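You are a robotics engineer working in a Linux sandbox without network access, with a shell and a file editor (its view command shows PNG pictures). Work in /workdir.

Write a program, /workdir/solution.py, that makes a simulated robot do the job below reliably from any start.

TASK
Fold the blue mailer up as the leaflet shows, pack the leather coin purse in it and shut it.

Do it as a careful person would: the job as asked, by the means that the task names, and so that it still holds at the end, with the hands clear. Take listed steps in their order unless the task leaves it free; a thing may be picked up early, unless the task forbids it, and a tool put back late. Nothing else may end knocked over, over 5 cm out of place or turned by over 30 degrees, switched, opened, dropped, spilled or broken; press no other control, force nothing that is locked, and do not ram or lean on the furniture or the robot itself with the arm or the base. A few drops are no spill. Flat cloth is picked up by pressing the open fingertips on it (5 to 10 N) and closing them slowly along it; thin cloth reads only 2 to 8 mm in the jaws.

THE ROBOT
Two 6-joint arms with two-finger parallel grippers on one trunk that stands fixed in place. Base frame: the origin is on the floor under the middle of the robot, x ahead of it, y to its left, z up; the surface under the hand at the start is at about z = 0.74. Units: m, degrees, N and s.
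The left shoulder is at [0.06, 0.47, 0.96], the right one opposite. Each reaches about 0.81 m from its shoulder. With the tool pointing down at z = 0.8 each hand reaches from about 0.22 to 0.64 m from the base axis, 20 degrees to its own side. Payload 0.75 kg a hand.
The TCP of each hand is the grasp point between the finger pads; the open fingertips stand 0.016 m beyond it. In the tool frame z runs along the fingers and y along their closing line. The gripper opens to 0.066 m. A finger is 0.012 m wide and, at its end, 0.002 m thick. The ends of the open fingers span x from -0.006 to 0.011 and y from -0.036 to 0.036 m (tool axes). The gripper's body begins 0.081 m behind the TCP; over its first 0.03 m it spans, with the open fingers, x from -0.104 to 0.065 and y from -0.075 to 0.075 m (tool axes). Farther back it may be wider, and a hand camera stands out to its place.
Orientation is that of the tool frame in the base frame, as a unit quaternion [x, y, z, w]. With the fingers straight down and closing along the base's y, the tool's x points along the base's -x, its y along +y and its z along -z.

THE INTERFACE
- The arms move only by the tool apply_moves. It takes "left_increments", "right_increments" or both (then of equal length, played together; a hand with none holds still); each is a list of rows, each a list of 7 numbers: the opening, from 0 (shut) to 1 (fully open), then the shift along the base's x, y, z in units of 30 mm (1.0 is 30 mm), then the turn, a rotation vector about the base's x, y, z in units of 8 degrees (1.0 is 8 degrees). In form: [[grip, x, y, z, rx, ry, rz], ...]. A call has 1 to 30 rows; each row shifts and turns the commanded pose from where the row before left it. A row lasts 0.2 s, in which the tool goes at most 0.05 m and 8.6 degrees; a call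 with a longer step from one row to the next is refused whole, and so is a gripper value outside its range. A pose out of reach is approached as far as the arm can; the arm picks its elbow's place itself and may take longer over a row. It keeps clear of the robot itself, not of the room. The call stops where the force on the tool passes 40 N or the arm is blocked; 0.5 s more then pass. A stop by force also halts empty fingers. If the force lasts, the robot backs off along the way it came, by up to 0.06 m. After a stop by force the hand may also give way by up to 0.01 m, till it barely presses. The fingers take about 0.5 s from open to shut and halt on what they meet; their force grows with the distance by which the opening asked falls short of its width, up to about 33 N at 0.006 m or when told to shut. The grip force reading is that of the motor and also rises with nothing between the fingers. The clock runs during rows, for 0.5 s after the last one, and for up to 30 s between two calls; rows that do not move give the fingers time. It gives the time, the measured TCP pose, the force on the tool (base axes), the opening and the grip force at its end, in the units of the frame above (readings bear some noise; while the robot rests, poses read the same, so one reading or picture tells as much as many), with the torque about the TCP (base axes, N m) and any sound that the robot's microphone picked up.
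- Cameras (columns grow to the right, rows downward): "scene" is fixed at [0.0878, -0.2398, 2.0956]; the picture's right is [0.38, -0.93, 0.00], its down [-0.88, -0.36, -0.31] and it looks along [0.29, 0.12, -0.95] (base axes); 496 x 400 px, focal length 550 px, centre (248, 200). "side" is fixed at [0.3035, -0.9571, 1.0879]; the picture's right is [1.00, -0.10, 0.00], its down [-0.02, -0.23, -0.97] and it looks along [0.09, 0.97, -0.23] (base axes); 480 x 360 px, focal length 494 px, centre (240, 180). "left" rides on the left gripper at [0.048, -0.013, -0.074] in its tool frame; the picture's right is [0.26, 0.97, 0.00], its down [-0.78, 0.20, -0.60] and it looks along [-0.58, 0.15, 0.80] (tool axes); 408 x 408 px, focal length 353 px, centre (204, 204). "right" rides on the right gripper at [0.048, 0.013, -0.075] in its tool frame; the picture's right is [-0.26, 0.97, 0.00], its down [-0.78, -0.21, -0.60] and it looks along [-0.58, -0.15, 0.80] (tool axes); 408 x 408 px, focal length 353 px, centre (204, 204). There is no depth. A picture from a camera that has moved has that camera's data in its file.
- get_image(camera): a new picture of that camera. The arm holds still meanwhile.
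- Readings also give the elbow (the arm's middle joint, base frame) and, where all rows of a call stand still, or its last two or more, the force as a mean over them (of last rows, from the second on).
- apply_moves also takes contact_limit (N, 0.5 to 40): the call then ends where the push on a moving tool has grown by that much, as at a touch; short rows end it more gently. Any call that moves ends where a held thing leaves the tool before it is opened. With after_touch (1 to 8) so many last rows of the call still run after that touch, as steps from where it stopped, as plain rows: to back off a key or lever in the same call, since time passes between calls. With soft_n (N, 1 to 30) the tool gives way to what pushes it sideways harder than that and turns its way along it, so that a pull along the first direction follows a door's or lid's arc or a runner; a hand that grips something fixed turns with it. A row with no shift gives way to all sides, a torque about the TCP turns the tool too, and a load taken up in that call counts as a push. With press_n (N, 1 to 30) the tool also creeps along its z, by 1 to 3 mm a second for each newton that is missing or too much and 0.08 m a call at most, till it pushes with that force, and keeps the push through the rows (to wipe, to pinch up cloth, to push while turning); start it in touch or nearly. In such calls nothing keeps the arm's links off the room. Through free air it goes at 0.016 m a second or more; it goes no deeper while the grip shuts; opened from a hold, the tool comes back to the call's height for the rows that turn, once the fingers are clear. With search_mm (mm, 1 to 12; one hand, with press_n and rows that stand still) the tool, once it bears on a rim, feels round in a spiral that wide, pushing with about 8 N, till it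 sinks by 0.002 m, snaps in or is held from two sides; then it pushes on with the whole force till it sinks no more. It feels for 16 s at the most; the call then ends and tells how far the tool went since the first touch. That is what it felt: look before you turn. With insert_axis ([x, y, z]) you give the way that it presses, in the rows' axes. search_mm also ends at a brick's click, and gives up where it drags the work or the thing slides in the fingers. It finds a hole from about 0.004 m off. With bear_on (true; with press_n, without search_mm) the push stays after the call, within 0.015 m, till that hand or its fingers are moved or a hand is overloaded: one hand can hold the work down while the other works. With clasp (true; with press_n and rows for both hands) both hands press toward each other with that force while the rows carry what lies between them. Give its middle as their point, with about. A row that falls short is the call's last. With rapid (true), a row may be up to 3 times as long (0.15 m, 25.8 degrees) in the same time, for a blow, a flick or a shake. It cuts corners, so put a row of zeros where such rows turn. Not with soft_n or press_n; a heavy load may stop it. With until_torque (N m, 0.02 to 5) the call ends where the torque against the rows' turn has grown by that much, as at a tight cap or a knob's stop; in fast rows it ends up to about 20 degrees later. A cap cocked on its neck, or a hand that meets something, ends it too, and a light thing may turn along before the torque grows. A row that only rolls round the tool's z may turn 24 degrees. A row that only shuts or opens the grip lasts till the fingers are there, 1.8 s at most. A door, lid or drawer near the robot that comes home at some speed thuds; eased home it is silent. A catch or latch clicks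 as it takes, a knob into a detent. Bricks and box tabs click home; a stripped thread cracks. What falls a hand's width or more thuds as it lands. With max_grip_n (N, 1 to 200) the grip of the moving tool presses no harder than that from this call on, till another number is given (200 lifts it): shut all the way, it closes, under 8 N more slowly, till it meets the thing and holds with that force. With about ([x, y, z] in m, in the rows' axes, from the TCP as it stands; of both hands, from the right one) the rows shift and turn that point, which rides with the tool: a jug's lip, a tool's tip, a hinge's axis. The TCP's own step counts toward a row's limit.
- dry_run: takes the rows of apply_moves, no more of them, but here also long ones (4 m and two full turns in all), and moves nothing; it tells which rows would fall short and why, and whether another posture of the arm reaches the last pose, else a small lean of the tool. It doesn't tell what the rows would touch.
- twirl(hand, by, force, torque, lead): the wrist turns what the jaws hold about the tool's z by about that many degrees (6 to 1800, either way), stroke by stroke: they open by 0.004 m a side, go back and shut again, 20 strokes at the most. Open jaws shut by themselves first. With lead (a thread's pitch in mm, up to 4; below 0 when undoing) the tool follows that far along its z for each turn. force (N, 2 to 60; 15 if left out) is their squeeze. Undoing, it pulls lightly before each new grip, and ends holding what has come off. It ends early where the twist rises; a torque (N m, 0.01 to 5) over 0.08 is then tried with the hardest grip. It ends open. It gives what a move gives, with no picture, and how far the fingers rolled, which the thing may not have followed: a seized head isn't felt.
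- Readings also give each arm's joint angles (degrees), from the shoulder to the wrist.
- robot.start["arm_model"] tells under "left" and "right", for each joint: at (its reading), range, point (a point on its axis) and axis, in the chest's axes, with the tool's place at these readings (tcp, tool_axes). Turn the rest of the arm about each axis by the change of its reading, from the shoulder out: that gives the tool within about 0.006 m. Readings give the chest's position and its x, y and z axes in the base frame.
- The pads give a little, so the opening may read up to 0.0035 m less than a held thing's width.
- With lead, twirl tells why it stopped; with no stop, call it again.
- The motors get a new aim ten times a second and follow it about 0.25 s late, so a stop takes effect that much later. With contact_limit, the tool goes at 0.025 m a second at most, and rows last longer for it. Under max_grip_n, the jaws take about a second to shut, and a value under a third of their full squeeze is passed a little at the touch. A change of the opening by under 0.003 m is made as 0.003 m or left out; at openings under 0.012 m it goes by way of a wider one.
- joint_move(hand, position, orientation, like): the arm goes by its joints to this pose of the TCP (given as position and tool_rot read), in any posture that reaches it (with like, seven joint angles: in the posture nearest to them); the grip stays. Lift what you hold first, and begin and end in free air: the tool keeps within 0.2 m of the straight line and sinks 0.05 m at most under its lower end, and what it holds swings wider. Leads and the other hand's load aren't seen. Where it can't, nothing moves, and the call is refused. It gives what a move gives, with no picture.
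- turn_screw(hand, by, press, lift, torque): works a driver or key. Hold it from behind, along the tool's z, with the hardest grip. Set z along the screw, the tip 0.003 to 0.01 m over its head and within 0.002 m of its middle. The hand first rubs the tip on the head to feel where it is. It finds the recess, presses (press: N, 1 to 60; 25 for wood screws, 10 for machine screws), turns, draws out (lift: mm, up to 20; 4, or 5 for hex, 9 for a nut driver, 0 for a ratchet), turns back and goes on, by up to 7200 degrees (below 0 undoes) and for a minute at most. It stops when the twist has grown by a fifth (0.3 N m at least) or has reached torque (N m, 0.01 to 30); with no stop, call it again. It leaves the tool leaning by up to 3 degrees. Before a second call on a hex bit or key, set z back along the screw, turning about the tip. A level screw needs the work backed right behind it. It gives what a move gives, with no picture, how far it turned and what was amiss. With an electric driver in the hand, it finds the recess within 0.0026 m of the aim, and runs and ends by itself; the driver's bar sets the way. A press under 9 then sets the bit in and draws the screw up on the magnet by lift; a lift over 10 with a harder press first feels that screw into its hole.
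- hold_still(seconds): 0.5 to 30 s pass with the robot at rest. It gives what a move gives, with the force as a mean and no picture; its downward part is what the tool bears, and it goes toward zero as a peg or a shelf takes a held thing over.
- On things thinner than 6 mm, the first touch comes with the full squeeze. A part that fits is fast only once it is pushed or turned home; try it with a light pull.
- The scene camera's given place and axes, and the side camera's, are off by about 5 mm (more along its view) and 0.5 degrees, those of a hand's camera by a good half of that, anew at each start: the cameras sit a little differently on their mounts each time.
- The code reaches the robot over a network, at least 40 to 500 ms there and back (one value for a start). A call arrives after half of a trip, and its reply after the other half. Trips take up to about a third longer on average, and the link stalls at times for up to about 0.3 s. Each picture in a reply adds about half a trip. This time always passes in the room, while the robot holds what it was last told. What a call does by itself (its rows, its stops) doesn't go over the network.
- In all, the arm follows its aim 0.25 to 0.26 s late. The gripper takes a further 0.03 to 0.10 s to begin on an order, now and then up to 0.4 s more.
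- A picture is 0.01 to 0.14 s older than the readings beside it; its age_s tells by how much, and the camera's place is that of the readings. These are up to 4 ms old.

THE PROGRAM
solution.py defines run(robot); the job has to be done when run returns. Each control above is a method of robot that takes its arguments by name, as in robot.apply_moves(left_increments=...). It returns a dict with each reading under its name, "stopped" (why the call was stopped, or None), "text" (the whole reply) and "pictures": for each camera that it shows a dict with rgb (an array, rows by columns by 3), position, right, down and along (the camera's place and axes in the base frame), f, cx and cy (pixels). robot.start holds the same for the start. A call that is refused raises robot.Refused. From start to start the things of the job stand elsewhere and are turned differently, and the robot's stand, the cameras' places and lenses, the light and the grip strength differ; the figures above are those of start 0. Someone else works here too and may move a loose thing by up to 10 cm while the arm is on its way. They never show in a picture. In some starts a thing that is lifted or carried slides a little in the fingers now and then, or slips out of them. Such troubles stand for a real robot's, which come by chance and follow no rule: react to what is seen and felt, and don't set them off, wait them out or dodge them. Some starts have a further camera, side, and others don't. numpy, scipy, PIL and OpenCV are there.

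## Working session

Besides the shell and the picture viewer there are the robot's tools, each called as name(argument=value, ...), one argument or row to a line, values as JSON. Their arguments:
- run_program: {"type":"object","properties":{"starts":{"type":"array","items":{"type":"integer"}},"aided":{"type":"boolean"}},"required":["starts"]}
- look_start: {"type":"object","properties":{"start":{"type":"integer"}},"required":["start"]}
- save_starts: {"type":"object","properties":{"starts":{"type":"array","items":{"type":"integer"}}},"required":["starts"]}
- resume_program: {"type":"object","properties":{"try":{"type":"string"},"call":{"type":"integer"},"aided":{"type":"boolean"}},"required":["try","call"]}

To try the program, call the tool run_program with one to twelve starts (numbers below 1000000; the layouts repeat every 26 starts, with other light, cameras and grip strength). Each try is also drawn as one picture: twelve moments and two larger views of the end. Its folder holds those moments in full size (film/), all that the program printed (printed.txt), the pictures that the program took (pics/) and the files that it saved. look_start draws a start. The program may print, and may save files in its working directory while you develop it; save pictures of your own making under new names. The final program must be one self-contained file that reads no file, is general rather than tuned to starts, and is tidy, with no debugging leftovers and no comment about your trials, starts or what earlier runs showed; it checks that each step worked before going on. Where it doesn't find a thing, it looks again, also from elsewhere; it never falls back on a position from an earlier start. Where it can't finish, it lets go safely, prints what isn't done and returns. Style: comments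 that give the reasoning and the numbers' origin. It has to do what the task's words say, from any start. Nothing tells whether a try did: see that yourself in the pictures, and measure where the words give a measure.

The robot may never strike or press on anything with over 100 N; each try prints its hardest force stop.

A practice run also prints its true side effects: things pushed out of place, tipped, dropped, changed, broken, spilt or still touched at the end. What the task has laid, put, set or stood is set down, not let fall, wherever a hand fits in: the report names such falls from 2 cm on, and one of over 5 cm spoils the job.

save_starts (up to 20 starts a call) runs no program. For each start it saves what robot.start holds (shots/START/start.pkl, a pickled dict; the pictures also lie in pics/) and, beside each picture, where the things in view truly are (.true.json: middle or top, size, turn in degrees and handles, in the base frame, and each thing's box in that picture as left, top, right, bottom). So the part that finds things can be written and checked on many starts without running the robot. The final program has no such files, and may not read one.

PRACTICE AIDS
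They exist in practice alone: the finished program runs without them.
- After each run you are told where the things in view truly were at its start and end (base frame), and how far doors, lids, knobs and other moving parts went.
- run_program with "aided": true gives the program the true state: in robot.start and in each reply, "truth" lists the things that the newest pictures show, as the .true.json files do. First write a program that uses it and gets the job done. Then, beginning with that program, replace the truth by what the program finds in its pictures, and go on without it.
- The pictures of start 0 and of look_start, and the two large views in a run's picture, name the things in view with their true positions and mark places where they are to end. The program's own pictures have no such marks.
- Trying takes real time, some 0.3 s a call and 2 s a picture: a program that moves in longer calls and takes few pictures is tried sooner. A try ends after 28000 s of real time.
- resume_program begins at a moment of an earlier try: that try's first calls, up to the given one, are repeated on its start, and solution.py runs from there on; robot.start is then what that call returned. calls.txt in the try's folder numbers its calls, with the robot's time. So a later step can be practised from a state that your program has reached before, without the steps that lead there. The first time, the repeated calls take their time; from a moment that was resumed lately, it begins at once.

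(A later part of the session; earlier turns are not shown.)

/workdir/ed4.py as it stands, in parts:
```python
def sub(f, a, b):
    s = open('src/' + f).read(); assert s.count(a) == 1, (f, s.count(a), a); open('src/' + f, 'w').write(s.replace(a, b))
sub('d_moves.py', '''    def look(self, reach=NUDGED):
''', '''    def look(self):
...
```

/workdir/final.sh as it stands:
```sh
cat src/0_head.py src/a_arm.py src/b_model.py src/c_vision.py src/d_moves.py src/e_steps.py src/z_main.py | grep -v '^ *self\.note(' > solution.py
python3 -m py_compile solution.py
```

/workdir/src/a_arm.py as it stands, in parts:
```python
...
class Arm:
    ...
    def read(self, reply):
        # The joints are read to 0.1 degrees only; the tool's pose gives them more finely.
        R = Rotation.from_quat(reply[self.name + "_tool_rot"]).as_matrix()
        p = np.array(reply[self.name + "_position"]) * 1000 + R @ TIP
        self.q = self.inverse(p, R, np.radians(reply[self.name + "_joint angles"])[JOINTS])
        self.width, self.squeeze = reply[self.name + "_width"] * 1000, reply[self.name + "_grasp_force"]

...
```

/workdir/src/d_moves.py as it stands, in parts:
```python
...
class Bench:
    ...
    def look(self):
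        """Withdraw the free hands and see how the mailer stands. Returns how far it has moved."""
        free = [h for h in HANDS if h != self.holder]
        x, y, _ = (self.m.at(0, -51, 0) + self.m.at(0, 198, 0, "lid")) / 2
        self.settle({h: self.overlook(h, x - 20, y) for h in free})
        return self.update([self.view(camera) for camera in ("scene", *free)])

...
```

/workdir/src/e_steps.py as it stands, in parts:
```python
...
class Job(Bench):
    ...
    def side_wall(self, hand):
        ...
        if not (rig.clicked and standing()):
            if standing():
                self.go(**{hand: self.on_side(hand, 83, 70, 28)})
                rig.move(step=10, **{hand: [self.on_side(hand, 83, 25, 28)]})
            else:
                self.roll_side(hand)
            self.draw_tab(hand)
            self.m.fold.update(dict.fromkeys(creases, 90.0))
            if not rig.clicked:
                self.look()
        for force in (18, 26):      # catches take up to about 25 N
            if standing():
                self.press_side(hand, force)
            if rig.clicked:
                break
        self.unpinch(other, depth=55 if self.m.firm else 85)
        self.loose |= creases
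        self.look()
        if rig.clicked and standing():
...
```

```bash
cd /workdir; cat > pr.py <<'E'
import glob,re
for f in sorted(glob.glob('runs/0[789]*/out.txt')):
    L=open(f).read().split('\n'); last=None; looked=False
    for l in L:
        m=re.match(r'\d+ (slid|pressed) ([lr]) at \[\s*(\S+)\s+(\S+)\s+(\S+?)\s*\] err \[\s*(\S+)\s+(\S+)\s+(\S+?)\s*\]',l)
        if ' look ' in l: looked=True
        if not m: continue
        s=-1 if m[2]=='l' else 1
        if m[1]=='slid' and float(m[5])<20 and float(m[5])>5: last=s*float(m[6]); looked=False
        elif m[1]=='pressed' and last is not None and abs(float(m[3]))>70:
            print(f[5:18], m[2], 'slid_err %.1f'%last, 'press_err %.1f z %.1f'%(s*float(m[6]), float(m[8])), 'looked' if looked else ''); last=None
E
python3 pr.py | sort -k4 -n
```

```text
090_start3006 r slid_err -7.7 press_err 0.0 z -0.2 looked
090_start2996 r slid_err -4.2 press_err 1.4 z 0.3 
085_start3002 r slid_err -4.1 press_err 2.1 z -2.3 
090_start3000 r slid_err -4.0 press_err 2.0 z -0.9 
077_start2613 l slid_err -3.5 press_err -0.4 z 1.0 looked
077_start2613 l slid_err -3.5 press_err 0.9 z -0.4 
083_start2613 l slid_err -3.3 press_err 2.3 z -0.8 
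077_start2613 r slid_err -3.0 press_err 0.1 z 0.9 looked
081_start2613 l slid_err -2.9 press_err 1.9 z -0.4 
084_start2613 l slid_err -2.9 press_err 2.1 z -0.6 
090_start2991 r slid_err -2.9 press_err 0.7 z 1.3 
082_start2613 l slid_err -2.8 press_err -0.8 z -0.8 looked
077_start2609 l slid_err -2.7 press_err -0.3 z 0.7 
093_start3009 l slid_err -2.3 press_err 12.0 z -21.8 
085_start2998 l slid_err -2.2 press_err -1.9 z 1.2 looked
077_start2609 r slid_err -2.0 press_err 1.2 z 1.0 
090_start3000 l slid_err -2.0 press_err 0.3 z -1.7 looked
091_start2613 l slid_err -2.0 press_err 2.2 z -0.7 
085_start2994 r slid_err -1.9 press_err 0.7 z 0.3 
085_start2996 r slid_err -1.9 press_err -1.1 z 1.5 looked
090_start2991 l slid_err -1.8 press_err 0.4 z 0.2 
090_start2992 r slid_err -1.6 press_err 0.9 z -0.5 
084_start2613 r slid_err -1.5 press_err 1.3 z 0.6 
085_start3002 l slid_err -1.2 press_err 0.8 z -0.5 
092_start3012 l slid_err -1.2 press_err 0.0 z 0.6 
085_start3004 l slid_err -1.1 press_err -0.2 z -1.1 
088_start3006 l slid_err -1.1 press_err -1.2 z -2.2 looked
090_start2992 l slid_err -1.1 press_err 0.5 z -0.9 
085_start2991 r slid_err -0.4 press_err -0.1 z 0.6 
085_start3006 l slid_err -0.1 press_err 1.9 z -2.0 
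087_start3006 l slid_err -0.1 press_err -0.4 z -1.7 looked
090_start2996 l slid_err 0.1 press_err 0.6 z -1.9 
085_start3011 r slid_err 1.0 press_err 1.7 z -0.4 
```

```bash
cd /workdir; cat > ed11.py <<'E'
exec(open('ed4.py').read().split("sub('d_moves.py'")[0])
sub('e_steps.py', """            if not rig.clicked:
                self.look()
        for force""", """            self.look()      # the top is only 8 mm wide, and the rolling may have shifted the box by half of that
        for force""")
E
python3 ed11.py; sh final.sh; awk 'length>120' solution.py | head; grep -n -E "note\(|RESUME|truth|pickle|open\(" solution.py | head; wc -l solution.py; mkdir -p bak/src_094; cp src/* bak/src_094/; cp solution.py bak/solution_final_094.py
```

```text
1905 solution.py
```

run_program(
  starts=[2601,2602,2604,2606,2608,2610,2612,2614,2616,2619,2622,2623],
)

```text
start 2601: the program ran to its end; ended at 1204 s after 515 calls; force stops 0; side effects: none; picture: runs/094_start2601/film.png
truly, at the start (base frame, m): blue mailer middle [0.356, 0.167, 0.741], turned -78.0 degrees; leather coin purse middle [0.426, -0.078, 0.752], turned -35.0 degrees; blue mailer inside top [0.36, 0.168, 0.742], turned -78.0 degrees; blue mailer right inner wall middle [0.39, 0.008, 0.741], turned to 0.0 degrees (shut 90.0, open 0.0); blue mailer right wall top middle [0.385, 0.033, 0.741], turned to 0.0 degrees (shut 90.0, open 0.0); blue mailer right front ear middle [0.306, 0.048, 0.741], turned to -0.0 degrees (shut 90.0, open 0.0); blue mailer right outer wall middle [0.379, 0.059, 0.741], turned to -0.0 degrees (shut 90.0, open 0.0); blue mailer right back ear middle [0.45, 0.079, 0.741], turned to 0.0 degrees (shut 90.0, open 0.0); blue mailer left wall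 top middle [0.328, 0.302, 0.741], turned to -0.0 degrees (shut 90.0, open 0.0); blue mailer left outer wall middle [0.334, 0.276, 0.741], turned to -0.0 degrees (shut 90.0, open 0.0); blue mailer left inner wall middle [0.323, 0.327, 0.741], turned to 0.0 degrees (shut 90.0, open 0.0); blue mailer left back ear middle [0.406, 0.286, 0.741], turned to 0.0 degrees (shut 90.0, open 0.0); blue mailer front wall middle [0.283, 0.152, 0.741], turned to 0.0 degrees (shut 90.0, open 0.0); blue mailer left front ear middle [0.263, 0.256, 0.741], turned to -0.0 degrees (shut 90.0, open 0.0); blue mailer right lid wing middle [0.523, 0.106, 0.741], turned to 0.0 degrees (shut 90.0, open 0.0); blue mailer left lid wing middle [0.484, 0.291, 0.741], turned to 0.0 degrees (shut 90.0, open 0.0)
truly, at the end (base frame, m): blue mailer middle [0.416, -0.011, 0.741], turned -85.0 degrees; leather coin purse middle [0.416, -0.012, 0.754], turned -86.0 degrees; blue mailer inside top [0.42, -0.011, 0.742], turned -85.0 degrees; blue mailer left wall top middle [0.409, 0.073, 0.789], turned to 94.9 degrees (shut 90.0, open 0.0); blue mailer left front ear middle [0.379, 0.071, 0.764], turned to 89.4 degrees (shut 90.0, open 0.0); blue mailer left outer wall middle [0.409, 0.076, 0.765], turned to 89.4 degrees (shut 90.0, open 0.0); blue mailer right wall top middle [0.423, -0.095, 0.789], turned to 90.1 degrees (shut 90.0, open 0.0); blue mailer left inner wall middle [0.409, 0.07, 0.765], turned to 84.2 degrees (shut 90.0, open 0.0); blue mailer left lid wing middle [0.409, 0.064, 0.77], turned to 95.7 degrees (shut 90.0, open 0.0); blue mailer right front ear middle [0.393, -0.097, 0.764], turned to 89.4 degrees (shut 90.0, open 0.0); blue mailer left back ear middle [0.438, 0.076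, 0.763], turned to 89.4 degrees (shut 90.0, open 0.0); blue mailer right outer wall middle [0.423, -0.098, 0.765], turned to 89.4 degrees (shut 90.0, open 0.0); blue mailer right inner wall middle [0.422, -0.092, 0.766], turned to 89.0 degrees (shut 90.0, open 0.0); blue mailer right lid wing middle [0.421, -0.086, 0.77], turned to 95.0 degrees (shut 90.0, open 0.0); blue mailer right back ear middle [0.451, -0.093, 0.763], turned to 89.4 degrees (shut 90.0, open 0.0); blue mailer lid middle [0.416, -0.011, 0.787], turned to 91.3 degrees (shut 90.0, open 0.0)
truly, parts that move: blue mailer right inner wall turns from 90 (shut) to 0 (open) degrees: 0 at the start, 0 to 109.9 on the way, 89 at the end; blue mailer right wall top turns from 90 (shut) to 0 (open) degrees: 0 at the start, -0.1 to 101.3 on the way, 90.1 at the end; blue mailer right front ear turns from 90 (shut) to 0 (open) degrees: -0 at the start, -14.4 to 148.9 on the way, 89.4 at the end; blue mailer right outer wall turns from 90 (shut) to 0 (open) degrees: -0 at the start, -0.1 to 90.5 on the way, 89.4 at the end; blue mailer right back ear turns from 90 (shut) to 0 (open) degrees: 0 at the start, -11.2 to 147.4 on the way, 89.4 at the end; blue mailer left wall top turns from 90 (shut) to 0 (open) degrees: -0 at the start, -0.2 to 100.8 on the way, 94.9 at the end; blue mailer left outer wall turns from 90 (shut) to 0 (open) degrees: -0 at the start, -0 to 90.6 on the way, 89.4 at the end; blue mailer left inner wall turns from 90 (shut) to 0 (open) degrees: 0 at the start, -0.2 to 108 on the way, 84.2 at the end
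The mailer is folded, packed and shut.

start 2602: the program ran to its end; ended at 1230 s after 524 calls; force stops 0; side effects: none; picture: runs/094_start2602/film.png
truly, at the start (base frame, m): blue mailer middle [0.253, 0.078, 0.741], turned -114.0 degrees; leather coin purse middle [0.406, -0.181, 0.752], turned -93.0 degrees; blue mailer inside top [0.256, 0.077, 0.742], turned -114.0 degrees; blue mailer left back ear middle [0.363, 0.146, 0.741], turned to 0.0 degrees (shut 90.0, open 0.0); blue mailer left outer wall middle [0.297, 0.18, 0.741], turned to -0.0 degrees (shut 90.0, open 0.0); blue mailer left wall top middle [0.308, 0.204, 0.741], turned to -0.0 degrees (shut 90.0, open 0.0); blue mailer left inner wall middle [0.318, 0.228, 0.741], turned to 0.0 degrees (shut 90.0, open 0.0); blue mailer back wall middle [0.322, 0.048, 0.741], turned to -0.0 degrees (shut 90.0, open 0.0); blue mailer left lid wing middle [0.428, 0.105, 0.741], turned to 0.0 degrees (shut 90.0, open 0.0); blue mailer left front ear middle [0.228, 0.205, 0.741], turned to -0.0 degrees (shut 90.0, open 0.0); blue mailer lid middle [0.389, 0.019, 0.741], turned to -0.0 degrees (shut 90.0, open 0.0); blue mailer right lid wing middle [0.353, -0.068, 0.741], turned to 0.0 degrees (shut 90.0, open 0.0); blue mailer front wall middle [0.184, 0.108, 0.741], turned to 0.0 degrees (shut 90.0, open 0.0); blue mailer right back ear middle [0.278, -0.048, 0.741], turned to 0.0 degrees (shut 90.0, open 0.0); blue mailer right inner wall middle [0.187, -0.071, 0.741], turned to 0.0 degrees (shut 90.0, open 0.0); blue mailer tuck flap middle [0.453, -0.009, 0.741], turned to -0.0 degrees (shut 90.0, open 0.0)
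truly, at the end (base frame, m): blue mailer middle [0.41, 0.007, 0.741], turned -87.0 degrees; leather coin purse middle [0.409, 0.012, 0.754], turned -87.0 degrees; blue mailer inside top [0.414, 0.007, 0.742], turned -87.0 degrees; blue mailer left wall top middle [0.405, 0.091, 0.789], turned to 95.1 degrees (shut 90.0, open 0.0); blue mailer left front ear middle [0.376, 0.089, 0.764], turned to 89.4 degrees (shut 90.0, open 0.0); blue mailer right wall top middle [0.414, -0.078, 0.789], turned to 84.0 degrees (shut 90.0, open 0.0); blue mailer left outer wall middle [0.405, 0.094, 0.765], turned to 89.4 degrees (shut 90.0, open 0.0); blue mailer right front ear middle [0.385, -0.079, 0.764], turned to 89.4 degrees (shut 90.0, open 0.0); blue mailer left inner wall middle [0.405, 0.088, 0.765], turned to 84.0 degrees (shut 90.0, open 0.0); blue mailer left lid wing middle [0.405, 0.083, 0.77], turned to 94.5 degrees (shut 90.0, open 0.0); blue mailer right outer wall middle [0.414, -0.08, 0.765], turned to 89.4 degrees (shut 90.0, open 0.0); blue mailer left back ear middle [0.434, 0.093, 0.763], turned to 89.4 degrees (shut 90.0, open 0.0); blue mailer right inner wall middle [0.414, -0.074, 0.766], turned to 95.1 degrees (shut 90.0, open 0.0); blue mailer right lid wing middle [0.413, -0.07, 0.769], turned to 92.9 degrees (shut 90.0, open 0.0); blue mailer right back ear middle [0.443, -0.076, 0.763], turned to 89.4 degrees (shut 90.0, open 0.0); blue mailer lid middle [0.41, 0.007, 0.787], turned to 91.4 degrees (shut 90.0, open 0.0)
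truly, parts that move: blue mailer left back ear turns from 90 (shut) to 0 (open) degrees: 0 at the start, -8.4 to 148.8 on the way, 89.4 at the end; blue mailer left outer wall turns from 90 (shut) to 0 (open) degrees: -0 at the start, -0 to 90.6 on the way, 89.4 at the end; blue mailer left wall top turns from 90 (shut) to 0 (open) degrees: -0 at the start, -0.2 to 96.9 on the way, 95.1 at the end; blue mailer left inner wall turns from 90 (shut) to 0 (open) degrees: 0 at the start, -1.5 to 109.4 on the way, 84 at the end; blue mailer back wall turns from 90 (shut) to 0 (open) degrees: -0 at the start, -0 to 91.6 on the way, 89.6 at the end; blue mailer left lid wing turns from 90 (shut) to 0 (open) degrees: 0 at the start, 0 to 158 on the way, 94.5 at the end; blue mailer left front ear turns from 90 (shut) to 0 (open) degrees: -0 at the start, -10.8 to 141.1 on the way, 89.4 at the end; blue mailer lid turns from 90 (shut) to 0 (open) degrees: -0 at the start, -58.4 to 91.5 on the way, 91.4 at the end
The mailer is folded, packed and shut.

start 2604: the program ran to its end; ended at 1302 s after 508 calls; force stops 0; side effects: none; picture: runs/094_start2604/film.png
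truly, at the start (base frame, m): blue mailer middle [0.264, 0.137, 0.741], turned -106.0 degrees; leather coin purse middle [0.351, -0.084, 0.752], turned 165.0 degrees; blue mailer inside top [0.268, 0.136, 0.742], turned -106.0 degrees; blue mailer right back ear middle [0.306, 0.015, 0.741], turned to 0.0 degrees (shut 90.0, open 0.0); blue mailer right wall top middle [0.226, 0.005, 0.741], turned to 0.0 degrees (shut 90.0, open 0.0); blue mailer right inner wall middle [0.219, -0.02, 0.741], turned to 0.0 degrees (shut 90.0, open 0.0); blue mailer right outer wall middle [0.233, 0.03, 0.741], turned to -0.0 degrees (shut 90.0, open 0.0); blue mailer left inner wall middle [0.308, 0.294, 0.741], turned to 0.0 degrees (shut 90.0, open 0.0); blue mailer right lid wing middle [0.383, 0.006, 0.741], turned to 0.0 degrees (shut 90.0, open 0.0); blue mailer left back ear middle [0.363, 0.219, 0.741], turned to 0.0 degrees (shut 90.0, open 0.0); blue mailer left wall top middle [0.301, 0.27, 0.741], turned to -0.0 degrees (shut 90.0, open 0.0); blue mailer left lid wing middle [0.434, 0.187, 0.741], turned to 0.0 degrees (shut 90.0, open 0.0); blue mailer left outer wall middle [0.294, 0.244, 0.741], turned to -0.0 degrees (shut 90.0, open 0.0); blue mailer back wall middle [0.336, 0.117, 0.741], turned to -0.0 degrees (shut 90.0, open 0.0); blue mailer lid middle [0.407, 0.097, 0.741], turned to -0.0 degrees (shut 90.0, open 0.0); blue mailer left front ear middle [0.222, 0.259, 0.741], turned to -0.0 degrees (shut 90.0, open 0.0)
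truly, at the end (base frame, m): blue mailer middle [0.419, 0.008, 0.741], turned -83.0 degrees; leather coin purse middle [0.422, 0.008, 0.754], turned 96.0 degrees; blue mailer inside top [0.423, 0.008, 0.742], turned -83.0 degrees; blue mailer left wall top middle [0.409, 0.092, 0.789], turned to 94.5 degrees (shut 90.0, open 0.0); blue mailer left front ear middle [0.38, 0.088, 0.764], turned to 89.4 degrees (shut 90.0, open 0.0); blue mailer left outer wall middle [0.409, 0.094, 0.765], turned to 89.4 degrees (shut 90.0, open 0.0); blue mailer right wall top middle [0.429, -0.076, 0.789], turned to 94.5 degrees (shut 90.0, open 0.0); blue mailer left inner wall middle [0.41, 0.088, 0.765], turned to 84.6 degrees (shut 90.0, open 0.0); blue mailer left lid wing middle [0.41, 0.083, 0.77], turned to 95.1 degrees (shut 90.0, open 0.0); blue mailer left back ear middle [0.438, 0.095, 0.763], turned to 89.4 degrees (shut 90.0, open 0.0); blue mailer right outer wall middle [0.43, -0.079, 0.765], turned to 89.4 degrees (shut 90.0, open 0.0); blue mailer right inner wall middle [0.429, -0.073, 0.765], turned to 84.6 degrees (shut 90.0, open 0.0); blue mailer right lid wing middle [0.428, -0.067, 0.77], turned to 95.5 degrees (shut 90.0, open 0.0); blue mailer right back ear middle [0.458, -0.073, 0.763], turned to 89.4 degrees (shut 90.0, open 0.0); blue mailer lid middle [0.42, 0.008, 0.787], turned to 91.4 degrees (shut 90.0, open 0.0); blue mailer front wall middle [0.368, 0.002, 0.765], turned to 89.5 degrees (shut 90.0, open 0.0)
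truly, parts that move: blue mailer right back ear turns from 90 (shut) to 0 (open) degrees: 0 at the start, -11.8 to 148.9 on the way, 89.4 at the end; blue mailer right wall top turns from 90 (shut) to 0 (open) degrees: 0 at the start, -0.1 to 101.4 on the way, 94.5 at the end; blue mailer right inner wall turns from 90 (shut) to 0 (open) degrees: 0 at the start, 0 to 109.9 on the way, 84.6 at the end; blue mailer right outer wall turns from 90 (shut) to 0 (open) degrees: -0 at the start, -0.1 to 90.8 on the way, 89.4 at the end; blue mailer left inner wall turns from 90 (shut) to 0 (open) degrees: 0 at the start, -0.5 to 110 on the way, 84.6 at the end; blue mailer right lid wing turns from 90 (shut) to 0 (open) degrees: 0 at the start, -14.7 to 161.7 on the way, 95.5 at the end; blue mailer left back ear turns from 90 (shut) to 0 (open) degrees: 0 at the start, -11.8 to 146.6 on the way, 89.4 at the end; blue mailer left wall top turns from 90 (shut) to 0 (open) degrees: -0 at the start, -0.6 to 99.7 on the way, 94.5 at the end
The mailer is folded, packed and shut.

start 2606: the program ran to its end; ended at 1195 s after 523 calls; force stops 0; side effects: none; picture: runs/094_start2606/film.png
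truly, at the start (base frame, m): blue mailer middle [0.267, 0.173, 0.741], turned -74.0 degrees; leather coin purse middle [0.417, -0.061, 0.752], turned 106.0 degrees; blue mailer inside top [0.271, 0.174, 0.742], turned -74.0 degrees; blue mailer right inner wall middle [0.312, 0.016, 0.741], turned to 0.0 degrees (shut 90.0, open 0.0); blue mailer right wall top middle [0.305, 0.04, 0.741], turned to -0.0 degrees (shut 90.0, open 0.0); blue mailer right outer wall middle [0.298, 0.066, 0.741], turned to -0.0 degrees (shut 90.0, open 0.0); blue mailer right back ear middle [0.367, 0.091, 0.741], turned to 0.0 degrees (shut 90.0, open 0.0); blue mailer right front ear middle [0.226, 0.05, 0.741], turned to -0.0 degrees (shut 90.0, open 0.0); blue mailer right lid wing middle [0.438, 0.124, 0.741], turned to 0.0 degrees (shut 90.0, open 0.0); blue mailer left lid wing middle [0.385, 0.305, 0.741], turned to 0.0 degrees (shut 90.0, open 0.0); blue mailer left back ear middle [0.308, 0.295, 0.741], turned to 0.0 degrees (shut 90.0, open 0.0); blue mailer back wall middle [0.339, 0.193, 0.741], turned to -0.0 degrees (shut 90.0, open 0.0); blue mailer lid middle [0.41, 0.214, 0.741], turned to -0.0 degrees (shut 90.0, open 0.0); blue mailer tuck flap middle [0.478, 0.233, 0.741], turned to -0.0 degrees (shut 90.0, open 0.0); blue mailer front wall middle [0.195, 0.152, 0.741], turned to 0.0 degrees (shut 90.0, open 0.0); blue mailer left wall top middle [0.229, 0.305, 0.741], turned to 0.0 degrees (shut 90.0, open 0.0)
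truly, at the end (base frame, m): blue mailer middle [0.415, -0.005, 0.741], turned -85.0 degrees; leather coin purse middle [0.418, -0.006, 0.754], turned 94.0 degrees; blue mailer inside top [0.419, -0.004, 0.742], turned -85.0 degrees; blue mailer left wall top middle [0.407, 0.079, 0.789], turned to 94.9 degrees (shut 90.0, open 0.0); blue mailer right wall top middle [0.422, -0.089, 0.788], turned to 95.3 degrees (shut 90.0, open 0.0); blue mailer left front ear middle [0.378, 0.077, 0.764], turned to 89.4 degrees (shut 90.0, open 0.0); blue mailer left outer wall middle [0.407, 0.082, 0.765], turned to 89.4 degrees (shut 90.0, open 0.0); blue mailer right front ear middle [0.392, -0.091, 0.764], turned to 89.4 degrees (shut 90.0, open 0.0); blue mailer left inner wall middle [0.408, 0.076, 0.765], turned to 84.2 degrees (shut 90.0, open 0.0); blue mailer left lid wing middle [0.408, 0.071, 0.769], turned to 93.2 degrees (shut 90.0, open 0.0); blue mailer right outer wall middle [0.422, -0.092, 0.765], turned to 89.4 degrees (shut 90.0, open 0.0); blue mailer left back ear middle [0.436, 0.082, 0.763], turned to 89.4 degrees (shut 90.0, open 0.0); blue mailer right inner wall middle [0.421, -0.086, 0.765], turned to 83.8 degrees (shut 90.0, open 0.0); blue mailer right lid wing middle [0.421, -0.081, 0.769], turned to 93.3 degrees (shut 90.0, open 0.0); blue mailer right back ear middle [0.45, -0.086, 0.763], turned to 89.4 degrees (shut 90.0, open 0.0); blue mailer lid middle [0.415, -0.005, 0.787], turned to 91.3 degrees (shut 90.0, open 0.0)
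truly, parts that move: blue mailer right inner wall turns from 90 (shut) to 0 (open) degrees: 0 at the start, 0 to 109.8 on the way, 83.8 at the end; blue mailer right wall top turns from 90 (shut) to 0 (open) degrees: -0 at the start, -0.1 to 101.3 on the way, 95.3 at the end; blue mailer right outer wall turns from 90 (shut) to 0 (open) degrees: -0 at the start, -0.1 to 91 on the way, 89.4 at the end; blue mailer right back ear turns from 90 (shut) to 0 (open) degrees: 0 at the start, -10.8 to 147.5 on the way, 89.4 at the end; blue mailer right front ear turns from 90 (shut) to 0 (open) degrees: -0 at the start, -12.9 to 147.1 on the way, 89.4 at the end; blue mailer right lid wing turns from 90 (shut) to 0 (open) degrees: 0 at the start, -15 to 159.3 on the way, 93.3 at the end; blue mailer left lid wing turns from 90 (shut) to 0 (open) degrees: 0 at the start, 0 to 159.3 on the way, 93.2 at the end; blue mailer left back ear turns from 90 (shut) to 0 (open) degrees: 0 at the start, -10.8 to 146.8 on the way, 89.4 at the end
The mailer is folded, packed and shut.

start 2608: the program ran to its end; ended at 1148 s after 522 calls; force stops 0; side effects: none; picture: runs/094_start2608/film.png
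truly, at the start (base frame, m): blue mailer middle [0.266, 0.067, 0.741], turned -118.0 degrees; leather coin purse middle [0.379, -0.189, 0.752], turned 18.0 degrees; blue mailer inside top [0.269, 0.065, 0.742], turned -118.0 degrees; blue mailer left outer wall middle [0.317, 0.165, 0.741], turned to -0.0 degrees (shut 90.0, open 0.0); blue mailer left back ear middle [0.38, 0.127, 0.741], turned to 0.0 degrees (shut 90.0, open 0.0); blue mailer left wall top middle [0.33, 0.189, 0.741], turned to -0.0 degrees (shut 90.0, open 0.0); blue mailer back wall middle [0.332, 0.032, 0.741], turned to -0.0 degrees (shut 90.0, open 0.0); blue mailer left inner wall middle [0.342, 0.212, 0.741], turned to 0.0 degrees (shut 90.0, open 0.0); blue mailer left front ear middle [0.25, 0.195, 0.741], turned to -0.0 degrees (shut 90.0, open 0.0); blue mailer left lid wing middle [0.443, 0.081, 0.741], turned to 0.0 degrees (shut 90.0, open 0.0); blue mailer front wall middle [0.2, 0.101, 0.741], turned to 0.0 degrees (shut 90.0, open 0.0); blue mailer lid middle [0.398, -0.002, 0.741], turned to -0.0 degrees (shut 90.0, open 0.0); blue mailer right back ear middle [0.282, -0.061, 0.741], turned to 0.0 degrees (shut 90.0, open 0.0); blue mailer right outer wall middle [0.214, -0.032, 0.741], turned to -0.0 degrees (shut 90.0, open 0.0); blue mailer tuck flap middle [0.46, -0.035, 0.741], turned to -0.0 degrees (shut 90.0, open 0.0); blue mailer right lid wing middle [0.355, -0.086, 0.741], turned to 0.0 degrees (shut 90.0, open 0.0)
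truly, at the end (base frame, m): blue mailer middle [0.372, 0.003, 0.741], turned -87.0 degrees; leather coin purse middle [0.372, 0.003, 0.754], turned 92.0 degrees; blue mailer inside top [0.376, 0.004, 0.742], turned -87.0 degrees; blue mailer left wall top middle [0.368, 0.088, 0.789], turned to 94.8 degrees (shut 90.0, open 0.0); blue mailer right wall top middle [0.376, -0.081, 0.789], turned to 90.5 degrees (shut 90.0, open 0.0); blue mailer left front ear middle [0.339, 0.086, 0.764], turned to 89.4 degrees (shut 90.0, open 0.0); blue mailer left outer wall middle [0.368, 0.091, 0.765], turned to 89.4 degrees (shut 90.0, open 0.0); blue mailer left inner wall middle [0.368, 0.085, 0.765], turned to 84.4 degrees (shut 90.0, open 0.0); blue mailer left lid wing middle [0.368, 0.08, 0.77], turned to 92.7 degrees (shut 90.0, open 0.0); blue mailer right outer wall middle [0.376, -0.084, 0.765], turned to 89.4 degrees (shut 90.0, open 0.0); blue mailer right inner wall middle [0.376, -0.078, 0.766], turned to 88.6 degrees (shut 90.0, open 0.0); blue mailer right lid wing middle [0.375, -0.072, 0.77], turned to 95.9 degrees (shut 90.0, open 0.0); blue mailer left back ear middle [0.397, 0.089, 0.763], turned to 89.4 degrees (shut 90.0, open 0.0); blue mailer right back ear middle [0.405, -0.08, 0.763], turned to 89.4 degrees (shut 90.0, open 0.0); blue mailer lid middle [0.373, 0.003, 0.787], turned to 91.4 degrees (shut 90.0, open 0.0); blue mailer front wall middle [0.321, 0.001, 0.765], turned to 89.5 degrees (shut 90.0, open 0.0)
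truly, parts that move: blue mailer left outer wall turns from 90 (shut) to 0 (open) degrees: -0 at the start, -0 to 90.5 on the way, 89.4 at the end; blue mailer left back ear turns from 90 (shut) to 0 (open) degrees: 0 at the start, -23.1 to 150.6 on the way, 89.4 at the end; blue mailer left wall top turns from 90 (shut) to 0 (open) degrees: -0 at the start, -0.2 to 100.9 on the way, 94.8 at the end; blue mailer back wall turns from 90 (shut) to 0 (open) degrees: -0 at the start, -0 to 92.2 on the way, 89.4 at the end; blue mailer left inner wall turns from 90 (shut) to 0 (open) degrees: 0 at the start, -1.5 to 109.6 on the way, 84.4 at the end; blue mailer left front ear turns from 90 (shut) to 0 (open) degrees: -0 at the start, -18.3 to 143.3 on the way, 89.4 at the end; blue mailer left lid wing turns from 90 (shut) to 0 (open) degrees: 0 at the start, 0 to 158 on the way, 92.7 at the end; blue mailer front wall turns from 90 (shut) to 0 (open) degrees: 0 at the start, 0 to 146.4 on the way, 89.5 at the end
The mailer is folded, packed and shut.

start 2610: the program ran to its end; ended at 1269 s after 505 calls; force stops 0; side effects: none; picture: runs/094_start2610/film.png
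truly, at the start (base frame, m): blue mailer middle [0.329, 0.111, 0.741], turned -99.0 degrees; leather coin purse middle [0.419, -0.232, 0.752], turned 66.0 degrees; blue mailer inside top [0.333, 0.111, 0.742], turned -99.0 degrees; blue mailer right inner wall middle [0.303, -0.05, 0.741], turned to 0.0 degrees (shut 90.0, open 0.0); blue mailer right wall top middle [0.307, -0.025, 0.741], turned to -0.0 degrees (shut 90.0, open 0.0); blue mailer right outer wall middle [0.311, 0.002, 0.741], turned to -0.0 degrees (shut 90.0, open 0.0); blue mailer right back ear middle [0.384, -0.005, 0.741], turned to 0.0 degrees (shut 90.0, open 0.0); blue mailer left outer wall middle [0.346, 0.221, 0.741], turned to -0.0 degrees (shut 90.0, open 0.0); blue mailer left front ear middle [0.273, 0.228, 0.741], turned to -0.0 degrees (shut 90.0, open 0.0); blue mailer front wall middle [0.255, 0.123, 0.741], turned to 0.0 degrees (shut 90.0, open 0.0); blue mailer left wall top middle [0.351, 0.247, 0.741], turned to -0.0 degrees (shut 90.0, open 0.0); blue mailer right front ear middle [0.239, 0.018, 0.741], turned to -0.0 degrees (shut 90.0, open 0.0); blue mailer left back ear middle [0.418, 0.204, 0.741], turned to 0.0 degrees (shut 90.0, open 0.0); blue mailer left inner wall middle [0.355, 0.273, 0.741], turned to 0.0 degrees (shut 90.0, open 0.0); blue mailer back wall middle [0.403, 0.099, 0.741], turned to -0.0 degrees (shut 90.0, open 0.0); blue mailer right lid wing middle [0.462, -0.006, 0.741], turned to 0.0 degrees (shut 90.0, open 0.0)
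truly, at the end (base frame, m): blue mailer middle [0.404, 0.002, 0.741], turned -86.0 degrees; leather coin purse middle [0.404, -0.004, 0.754], turned 94.0 degrees; blue mailer inside top [0.408, 0.003, 0.742], turned -86.0 degrees; blue mailer left wall top middle [0.399, 0.087, 0.789], turned to 83.4 degrees (shut 90.0, open 0.0); blue mailer left front ear middle [0.369, 0.085, 0.764], turned to 89.4 degrees (shut 90.0, open 0.0); blue mailer left outer wall middle [0.398, 0.09, 0.765], turned to 89.4 degrees (shut 90.0, open 0.0); blue mailer right wall top middle [0.409, -0.082, 0.789], turned to 95.1 degrees (shut 90.0, open 0.0); blue mailer left inner wall middle [0.399, 0.083, 0.766], turned to 95.7 degrees (shut 90.0, open 0.0); blue mailer left lid wing middle [0.399, 0.078, 0.77], turned to 94.6 degrees (shut 90.0, open 0.0); blue mailer right front ear middle [0.38, -0.084, 0.764], turned to 89.4 degrees (shut 90.0, open 0.0); blue mailer left back ear middle [0.427, 0.088, 0.763], turned to 89.4 degrees (shut 90.0, open 0.0); blue mailer right outer wall middle [0.409, -0.085, 0.765], turned to 89.4 degrees (shut 90.0, open 0.0); blue mailer right inner wall middle [0.409, -0.079, 0.765], turned to 84.0 degrees (shut 90.0, open 0.0); blue mailer right lid wing middle [0.408, -0.074, 0.77], turned to 93.4 degrees (shut 90.0, open 0.0); blue mailer right back ear middle [0.438, -0.08, 0.763], turned to 89.4 degrees (shut 90.0, open 0.0); blue mailer lid middle [0.404, 0.002, 0.787], turned to 91.4 degrees (shut 90.0, open 0.0)
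truly, parts that move: blue mailer right inner wall turns from 90 (shut) to 0 (open) degrees: 0 at the start, 0 to 109 on the way, 84 at the end; blue mailer right wall top turns from 90 (shut) to 0 (open) degrees: -0 at the start, -0.1 to 101 on the way, 95.1 at the end; blue mailer right outer wall turns from 90 (shut) to 0 (open) degrees: -0 at the start, -0.1 to 90.6 on the way, 89.4 at the end; blue mailer right back ear turns from 90 (shut) to 0 (open) degrees: 0 at the start, -9.8 to 143 on the way, 89.4 at the end; blue mailer left outer wall turns from 90 (shut) to 0 (open) degrees: -0 at the start, -0 to 90.5 on the way, 89.4 at the end; blue mailer left front ear turns from 90 (shut) to 0 (open) degrees: -0 at the start, -8.8 to 155.2 on the way, 89.4 at the end; blue mailer front wall turns from 90 (shut) to 0 (open) degrees: 0 at the start, 0 to 142.5 on the way, 89.5 at the end; blue mailer left wall top turns from 90 (shut) to 0 (open) degrees: -0 at the start, -0.1 to 95.5 on the way, 83.4 at the end
The mailer is folded, packed and shut.

start 2612: the program ran to its end; ended at 1323 s after 523 calls; force stops 0; side effects: none; picture: runs/094_start2612/film.png
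truly, at the start (base frame, m): blue mailer middle [0.422, 0.101, 0.741], turned -62.0 degrees; leather coin purse middle [0.433, -0.148, 0.752], turned -172.0 degrees; blue mailer inside top [0.425, 0.103, 0.742], turned -62.0 degrees; blue mailer right front ear middle [0.406, -0.027, 0.741], turned to -0.0 degrees (shut 90.0, open 0.0); blue mailer right inner wall middle [0.498, -0.043, 0.741], turned to 0.0 degrees (shut 90.0, open 0.0); blue mailer right wall top middle [0.486, -0.02, 0.741], turned to -0.0 degrees (shut 90.0, open 0.0); blue mailer right outer wall middle [0.474, 0.003, 0.741], turned to -0.0 degrees (shut 90.0, open 0.0); blue mailer front wall middle [0.356, 0.066, 0.741], turned to 0.0 degrees (shut 90.0, open 0.0); blue mailer right back ear middle [0.536, 0.042, 0.741], turned to 0.0 degrees (shut 90.0, open 0.0); blue mailer left front ear middle [0.307, 0.16, 0.741], turned to -0.0 degrees (shut 90.0, open 0.0); blue mailer left outer wall middle [0.37, 0.199, 0.741], turned to -0.0 degrees (shut 90.0, open 0.0); blue mailer left wall top middle [0.357, 0.223, 0.741], turned to -0.0 degrees (shut 90.0, open 0.0); blue mailer left inner wall middle [0.345, 0.246, 0.741], turned to 0.0 degrees (shut 90.0, open 0.0); blue mailer left back ear middle [0.437, 0.229, 0.741], turned to 0.0 degrees (shut 90.0, open 0.0); blue mailer back wall middle [0.488, 0.136, 0.741], turned to -0.0 degrees (shut 90.0, open 0.0); blue mailer right lid wing middle [0.599, 0.088, 0.741], turned to 0.0 degrees (shut 90.0, open 0.0)
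truly, at the end (base frame, m): blue mailer middle [0.407, 0.001, 0.741], turned -86.0 degrees; leather coin purse middle [0.409, 0.007, 0.754], turned -86.0 degrees; blue mailer inside top [0.411, 0.001, 0.742], turned -86.0 degrees; blue mailer left wall top middle [0.401, 0.085, 0.789], turned to 91.9 degrees (shut 90.0, open 0.0); blue mailer left front ear middle [0.372, 0.083, 0.764], turned to 89.4 degrees (shut 90.0, open 0.0); blue mailer right wall top middle [0.413, -0.083, 0.789], turned to 84.3 degrees (shut 90.0, open 0.0); blue mailer left outer wall middle [0.401, 0.088, 0.765], turned to 89.4 degrees (shut 90.0, open 0.0); blue mailer left inner wall middle [0.401, 0.082, 0.766], turned to 87.2 degrees (shut 90.0, open 0.0); blue mailer right front ear middle [0.384, -0.085, 0.764], turned to 89.4 degrees (shut 90.0, open 0.0); blue mailer left lid wing middle [0.401, 0.077, 0.77], turned to 94.1 degrees (shut 90.0, open 0.0); blue mailer right outer wall middle [0.414, -0.086, 0.765], turned to 89.4 degrees (shut 90.0, open 0.0); blue mailer left back ear middle [0.43, 0.087, 0.763], turned to 89.4 degrees (shut 90.0, open 0.0); blue mailer right inner wall middle [0.413, -0.08, 0.766], turned to 94.8 degrees (shut 90.0, open 0.0); blue mailer right lid wing middle [0.412, -0.075, 0.77], turned to 93.0 degrees (shut 90.0, open 0.0); blue mailer right back ear middle [0.442, -0.081, 0.763], turned to 89.4 degrees (shut 90.0, open 0.0); blue mailer lid middle [0.408, 0.001, 0.787], turned to 91.3 degrees (shut 90.0, open 0.0)
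truly, parts that move: blue mailer right front ear turns from 90 (shut) to 0 (open) degrees: -0 at the start, -13.8 to 145.2 on the way, 89.4 at the end; blue mailer right inner wall turns from 90 (shut) to 0 (open) degrees: 0 at the start, 0 to 110.2 on the way, 94.8 at the end; blue mailer right wall top turns from 90 (shut) to 0 (open) degrees: -0 at the start, -0.1 to 101.3 on the way, 84.3 at the end; blue mailer right outer wall turns from 90 (shut) to 0 (open) degrees: -0 at the start, -0.1 to 90.7 on the way, 89.4 at the end; blue mailer front wall turns from 90 (shut) to 0 (open) degrees: 0 at the start, 0 to 144.9 on the way, 89.4 at the end; blue mailer right back ear turns from 90 (shut) to 0 (open) degrees: 0 at the start, -12.3 to 151.1 on the way, 89.4 at the end; blue mailer left front ear turns from 90 (shut) to 0 (open) degrees: -0 at the start, -13.8 to 146 on the way, 89.4 at the end; blue mailer left outer wall turns from 90 (shut) to 0 (open) degrees: -0 at the start, -0 to 90.6 on the way, 89.4 at the end
The mailer is folded, packed and shut.

start 2614: the program ran to its end; ended at 1137 s after 524 calls; force stops 0; side effects: none; picture: runs/094_start2614/film.png
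truly, at the start (base frame, m): blue mailer middle [0.391, 0.17, 0.741], turned -100.0 degrees; leather coin purse middle [0.518, -0.207, 0.752], turned 94.0 degrees; blue mailer inside top [0.395, 0.169, 0.742], turned -100.0 degrees; blue mailer right inner wall middle [0.362, 0.009, 0.741], turned to 0.0 degrees (shut 90.0, open 0.0); blue mailer right wall top middle [0.367, 0.034, 0.741], turned to -0.0 degrees (shut 90.0, open 0.0); blue mailer front wall middle [0.317, 0.183, 0.741], turned to 0.0 degrees (shut 90.0, open 0.0); blue mailer right outer wall middle [0.372, 0.06, 0.741], turned to -0.0 degrees (shut 90.0, open 0.0); blue mailer left front ear middle [0.337, 0.287, 0.741], turned to -0.0 degrees (shut 90.0, open 0.0); blue mailer left outer wall middle [0.41, 0.279, 0.741], turned to -0.0 degrees (shut 90.0, open 0.0); blue mailer left wall top middle [0.415, 0.305, 0.741], turned to -0.0 degrees (shut 90.0, open 0.0); blue mailer right front ear middle [0.3, 0.078, 0.741], turned to -0.0 degrees (shut 90.0, open 0.0); blue mailer right back ear middle [0.445, 0.053, 0.741], turned to 0.0 degrees (shut 90.0, open 0.0); blue mailer back wall middle [0.465, 0.157, 0.741], turned to -0.0 degrees (shut 90.0, open 0.0); blue mailer left inner wall middle [0.419, 0.331, 0.741], turned to 0.0 degrees (shut 90.0, open 0.0); blue mailer left back ear middle [0.482, 0.262, 0.741], turned to 0.0 degrees (shut 90.0, open 0.0); blue mailer right lid wing middle [0.522, 0.051, 0.741], turned to 0.0 degrees (shut 90.0, open 0.0)
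truly, at the end (base frame, m): blue mailer middle [0.403, 0.003, 0.741], turned -87.0 degrees; leather coin purse middle [0.404, 0.003, 0.754], turned 93.0 degrees; blue mailer inside top [0.407, 0.003, 0.742], turned -87.0 degrees; blue mailer left wall top middle [0.399, 0.087, 0.789], turned to 90.8 degrees (shut 90.0, open 0.0); blue mailer right wall top middle [0.407, -0.082, 0.789], turned to 91.0 degrees (shut 90.0, open 0.0); blue mailer left front ear middle [0.369, 0.085, 0.764], turned to 89.4 degrees (shut 90.0, open 0.0); blue mailer left outer wall middle [0.398, 0.09, 0.765], turned to 89.4 degrees (shut 90.0, open 0.0); blue mailer right front ear middle [0.377, -0.083, 0.764], turned to 89.4 degrees (shut 90.0, open 0.0); blue mailer left inner wall middle [0.399, 0.084, 0.766], turned to 88.4 degrees (shut 90.0, open 0.0); blue mailer left lid wing middle [0.399, 0.078, 0.77], turned to 94.5 degrees (shut 90.0, open 0.0); blue mailer right outer wall middle [0.407, -0.085, 0.765], turned to 89.4 degrees (shut 90.0, open 0.0); blue mailer right inner wall middle [0.407, -0.079, 0.766], turned to 88.1 degrees (shut 90.0, open 0.0); blue mailer left back ear middle [0.427, 0.088, 0.763], turned to 89.4 degrees (shut 90.0, open 0.0); blue mailer right lid wing middle [0.406, -0.073, 0.77], turned to 94.7 degrees (shut 90.0, open 0.0); blue mailer right back ear middle [0.436, -0.08, 0.763], turned to 89.4 degrees (shut 90.0, open 0.0); blue mailer lid middle [0.403, 0.003, 0.787], turned to 91.4 degrees (shut 90.0, open 0.0)
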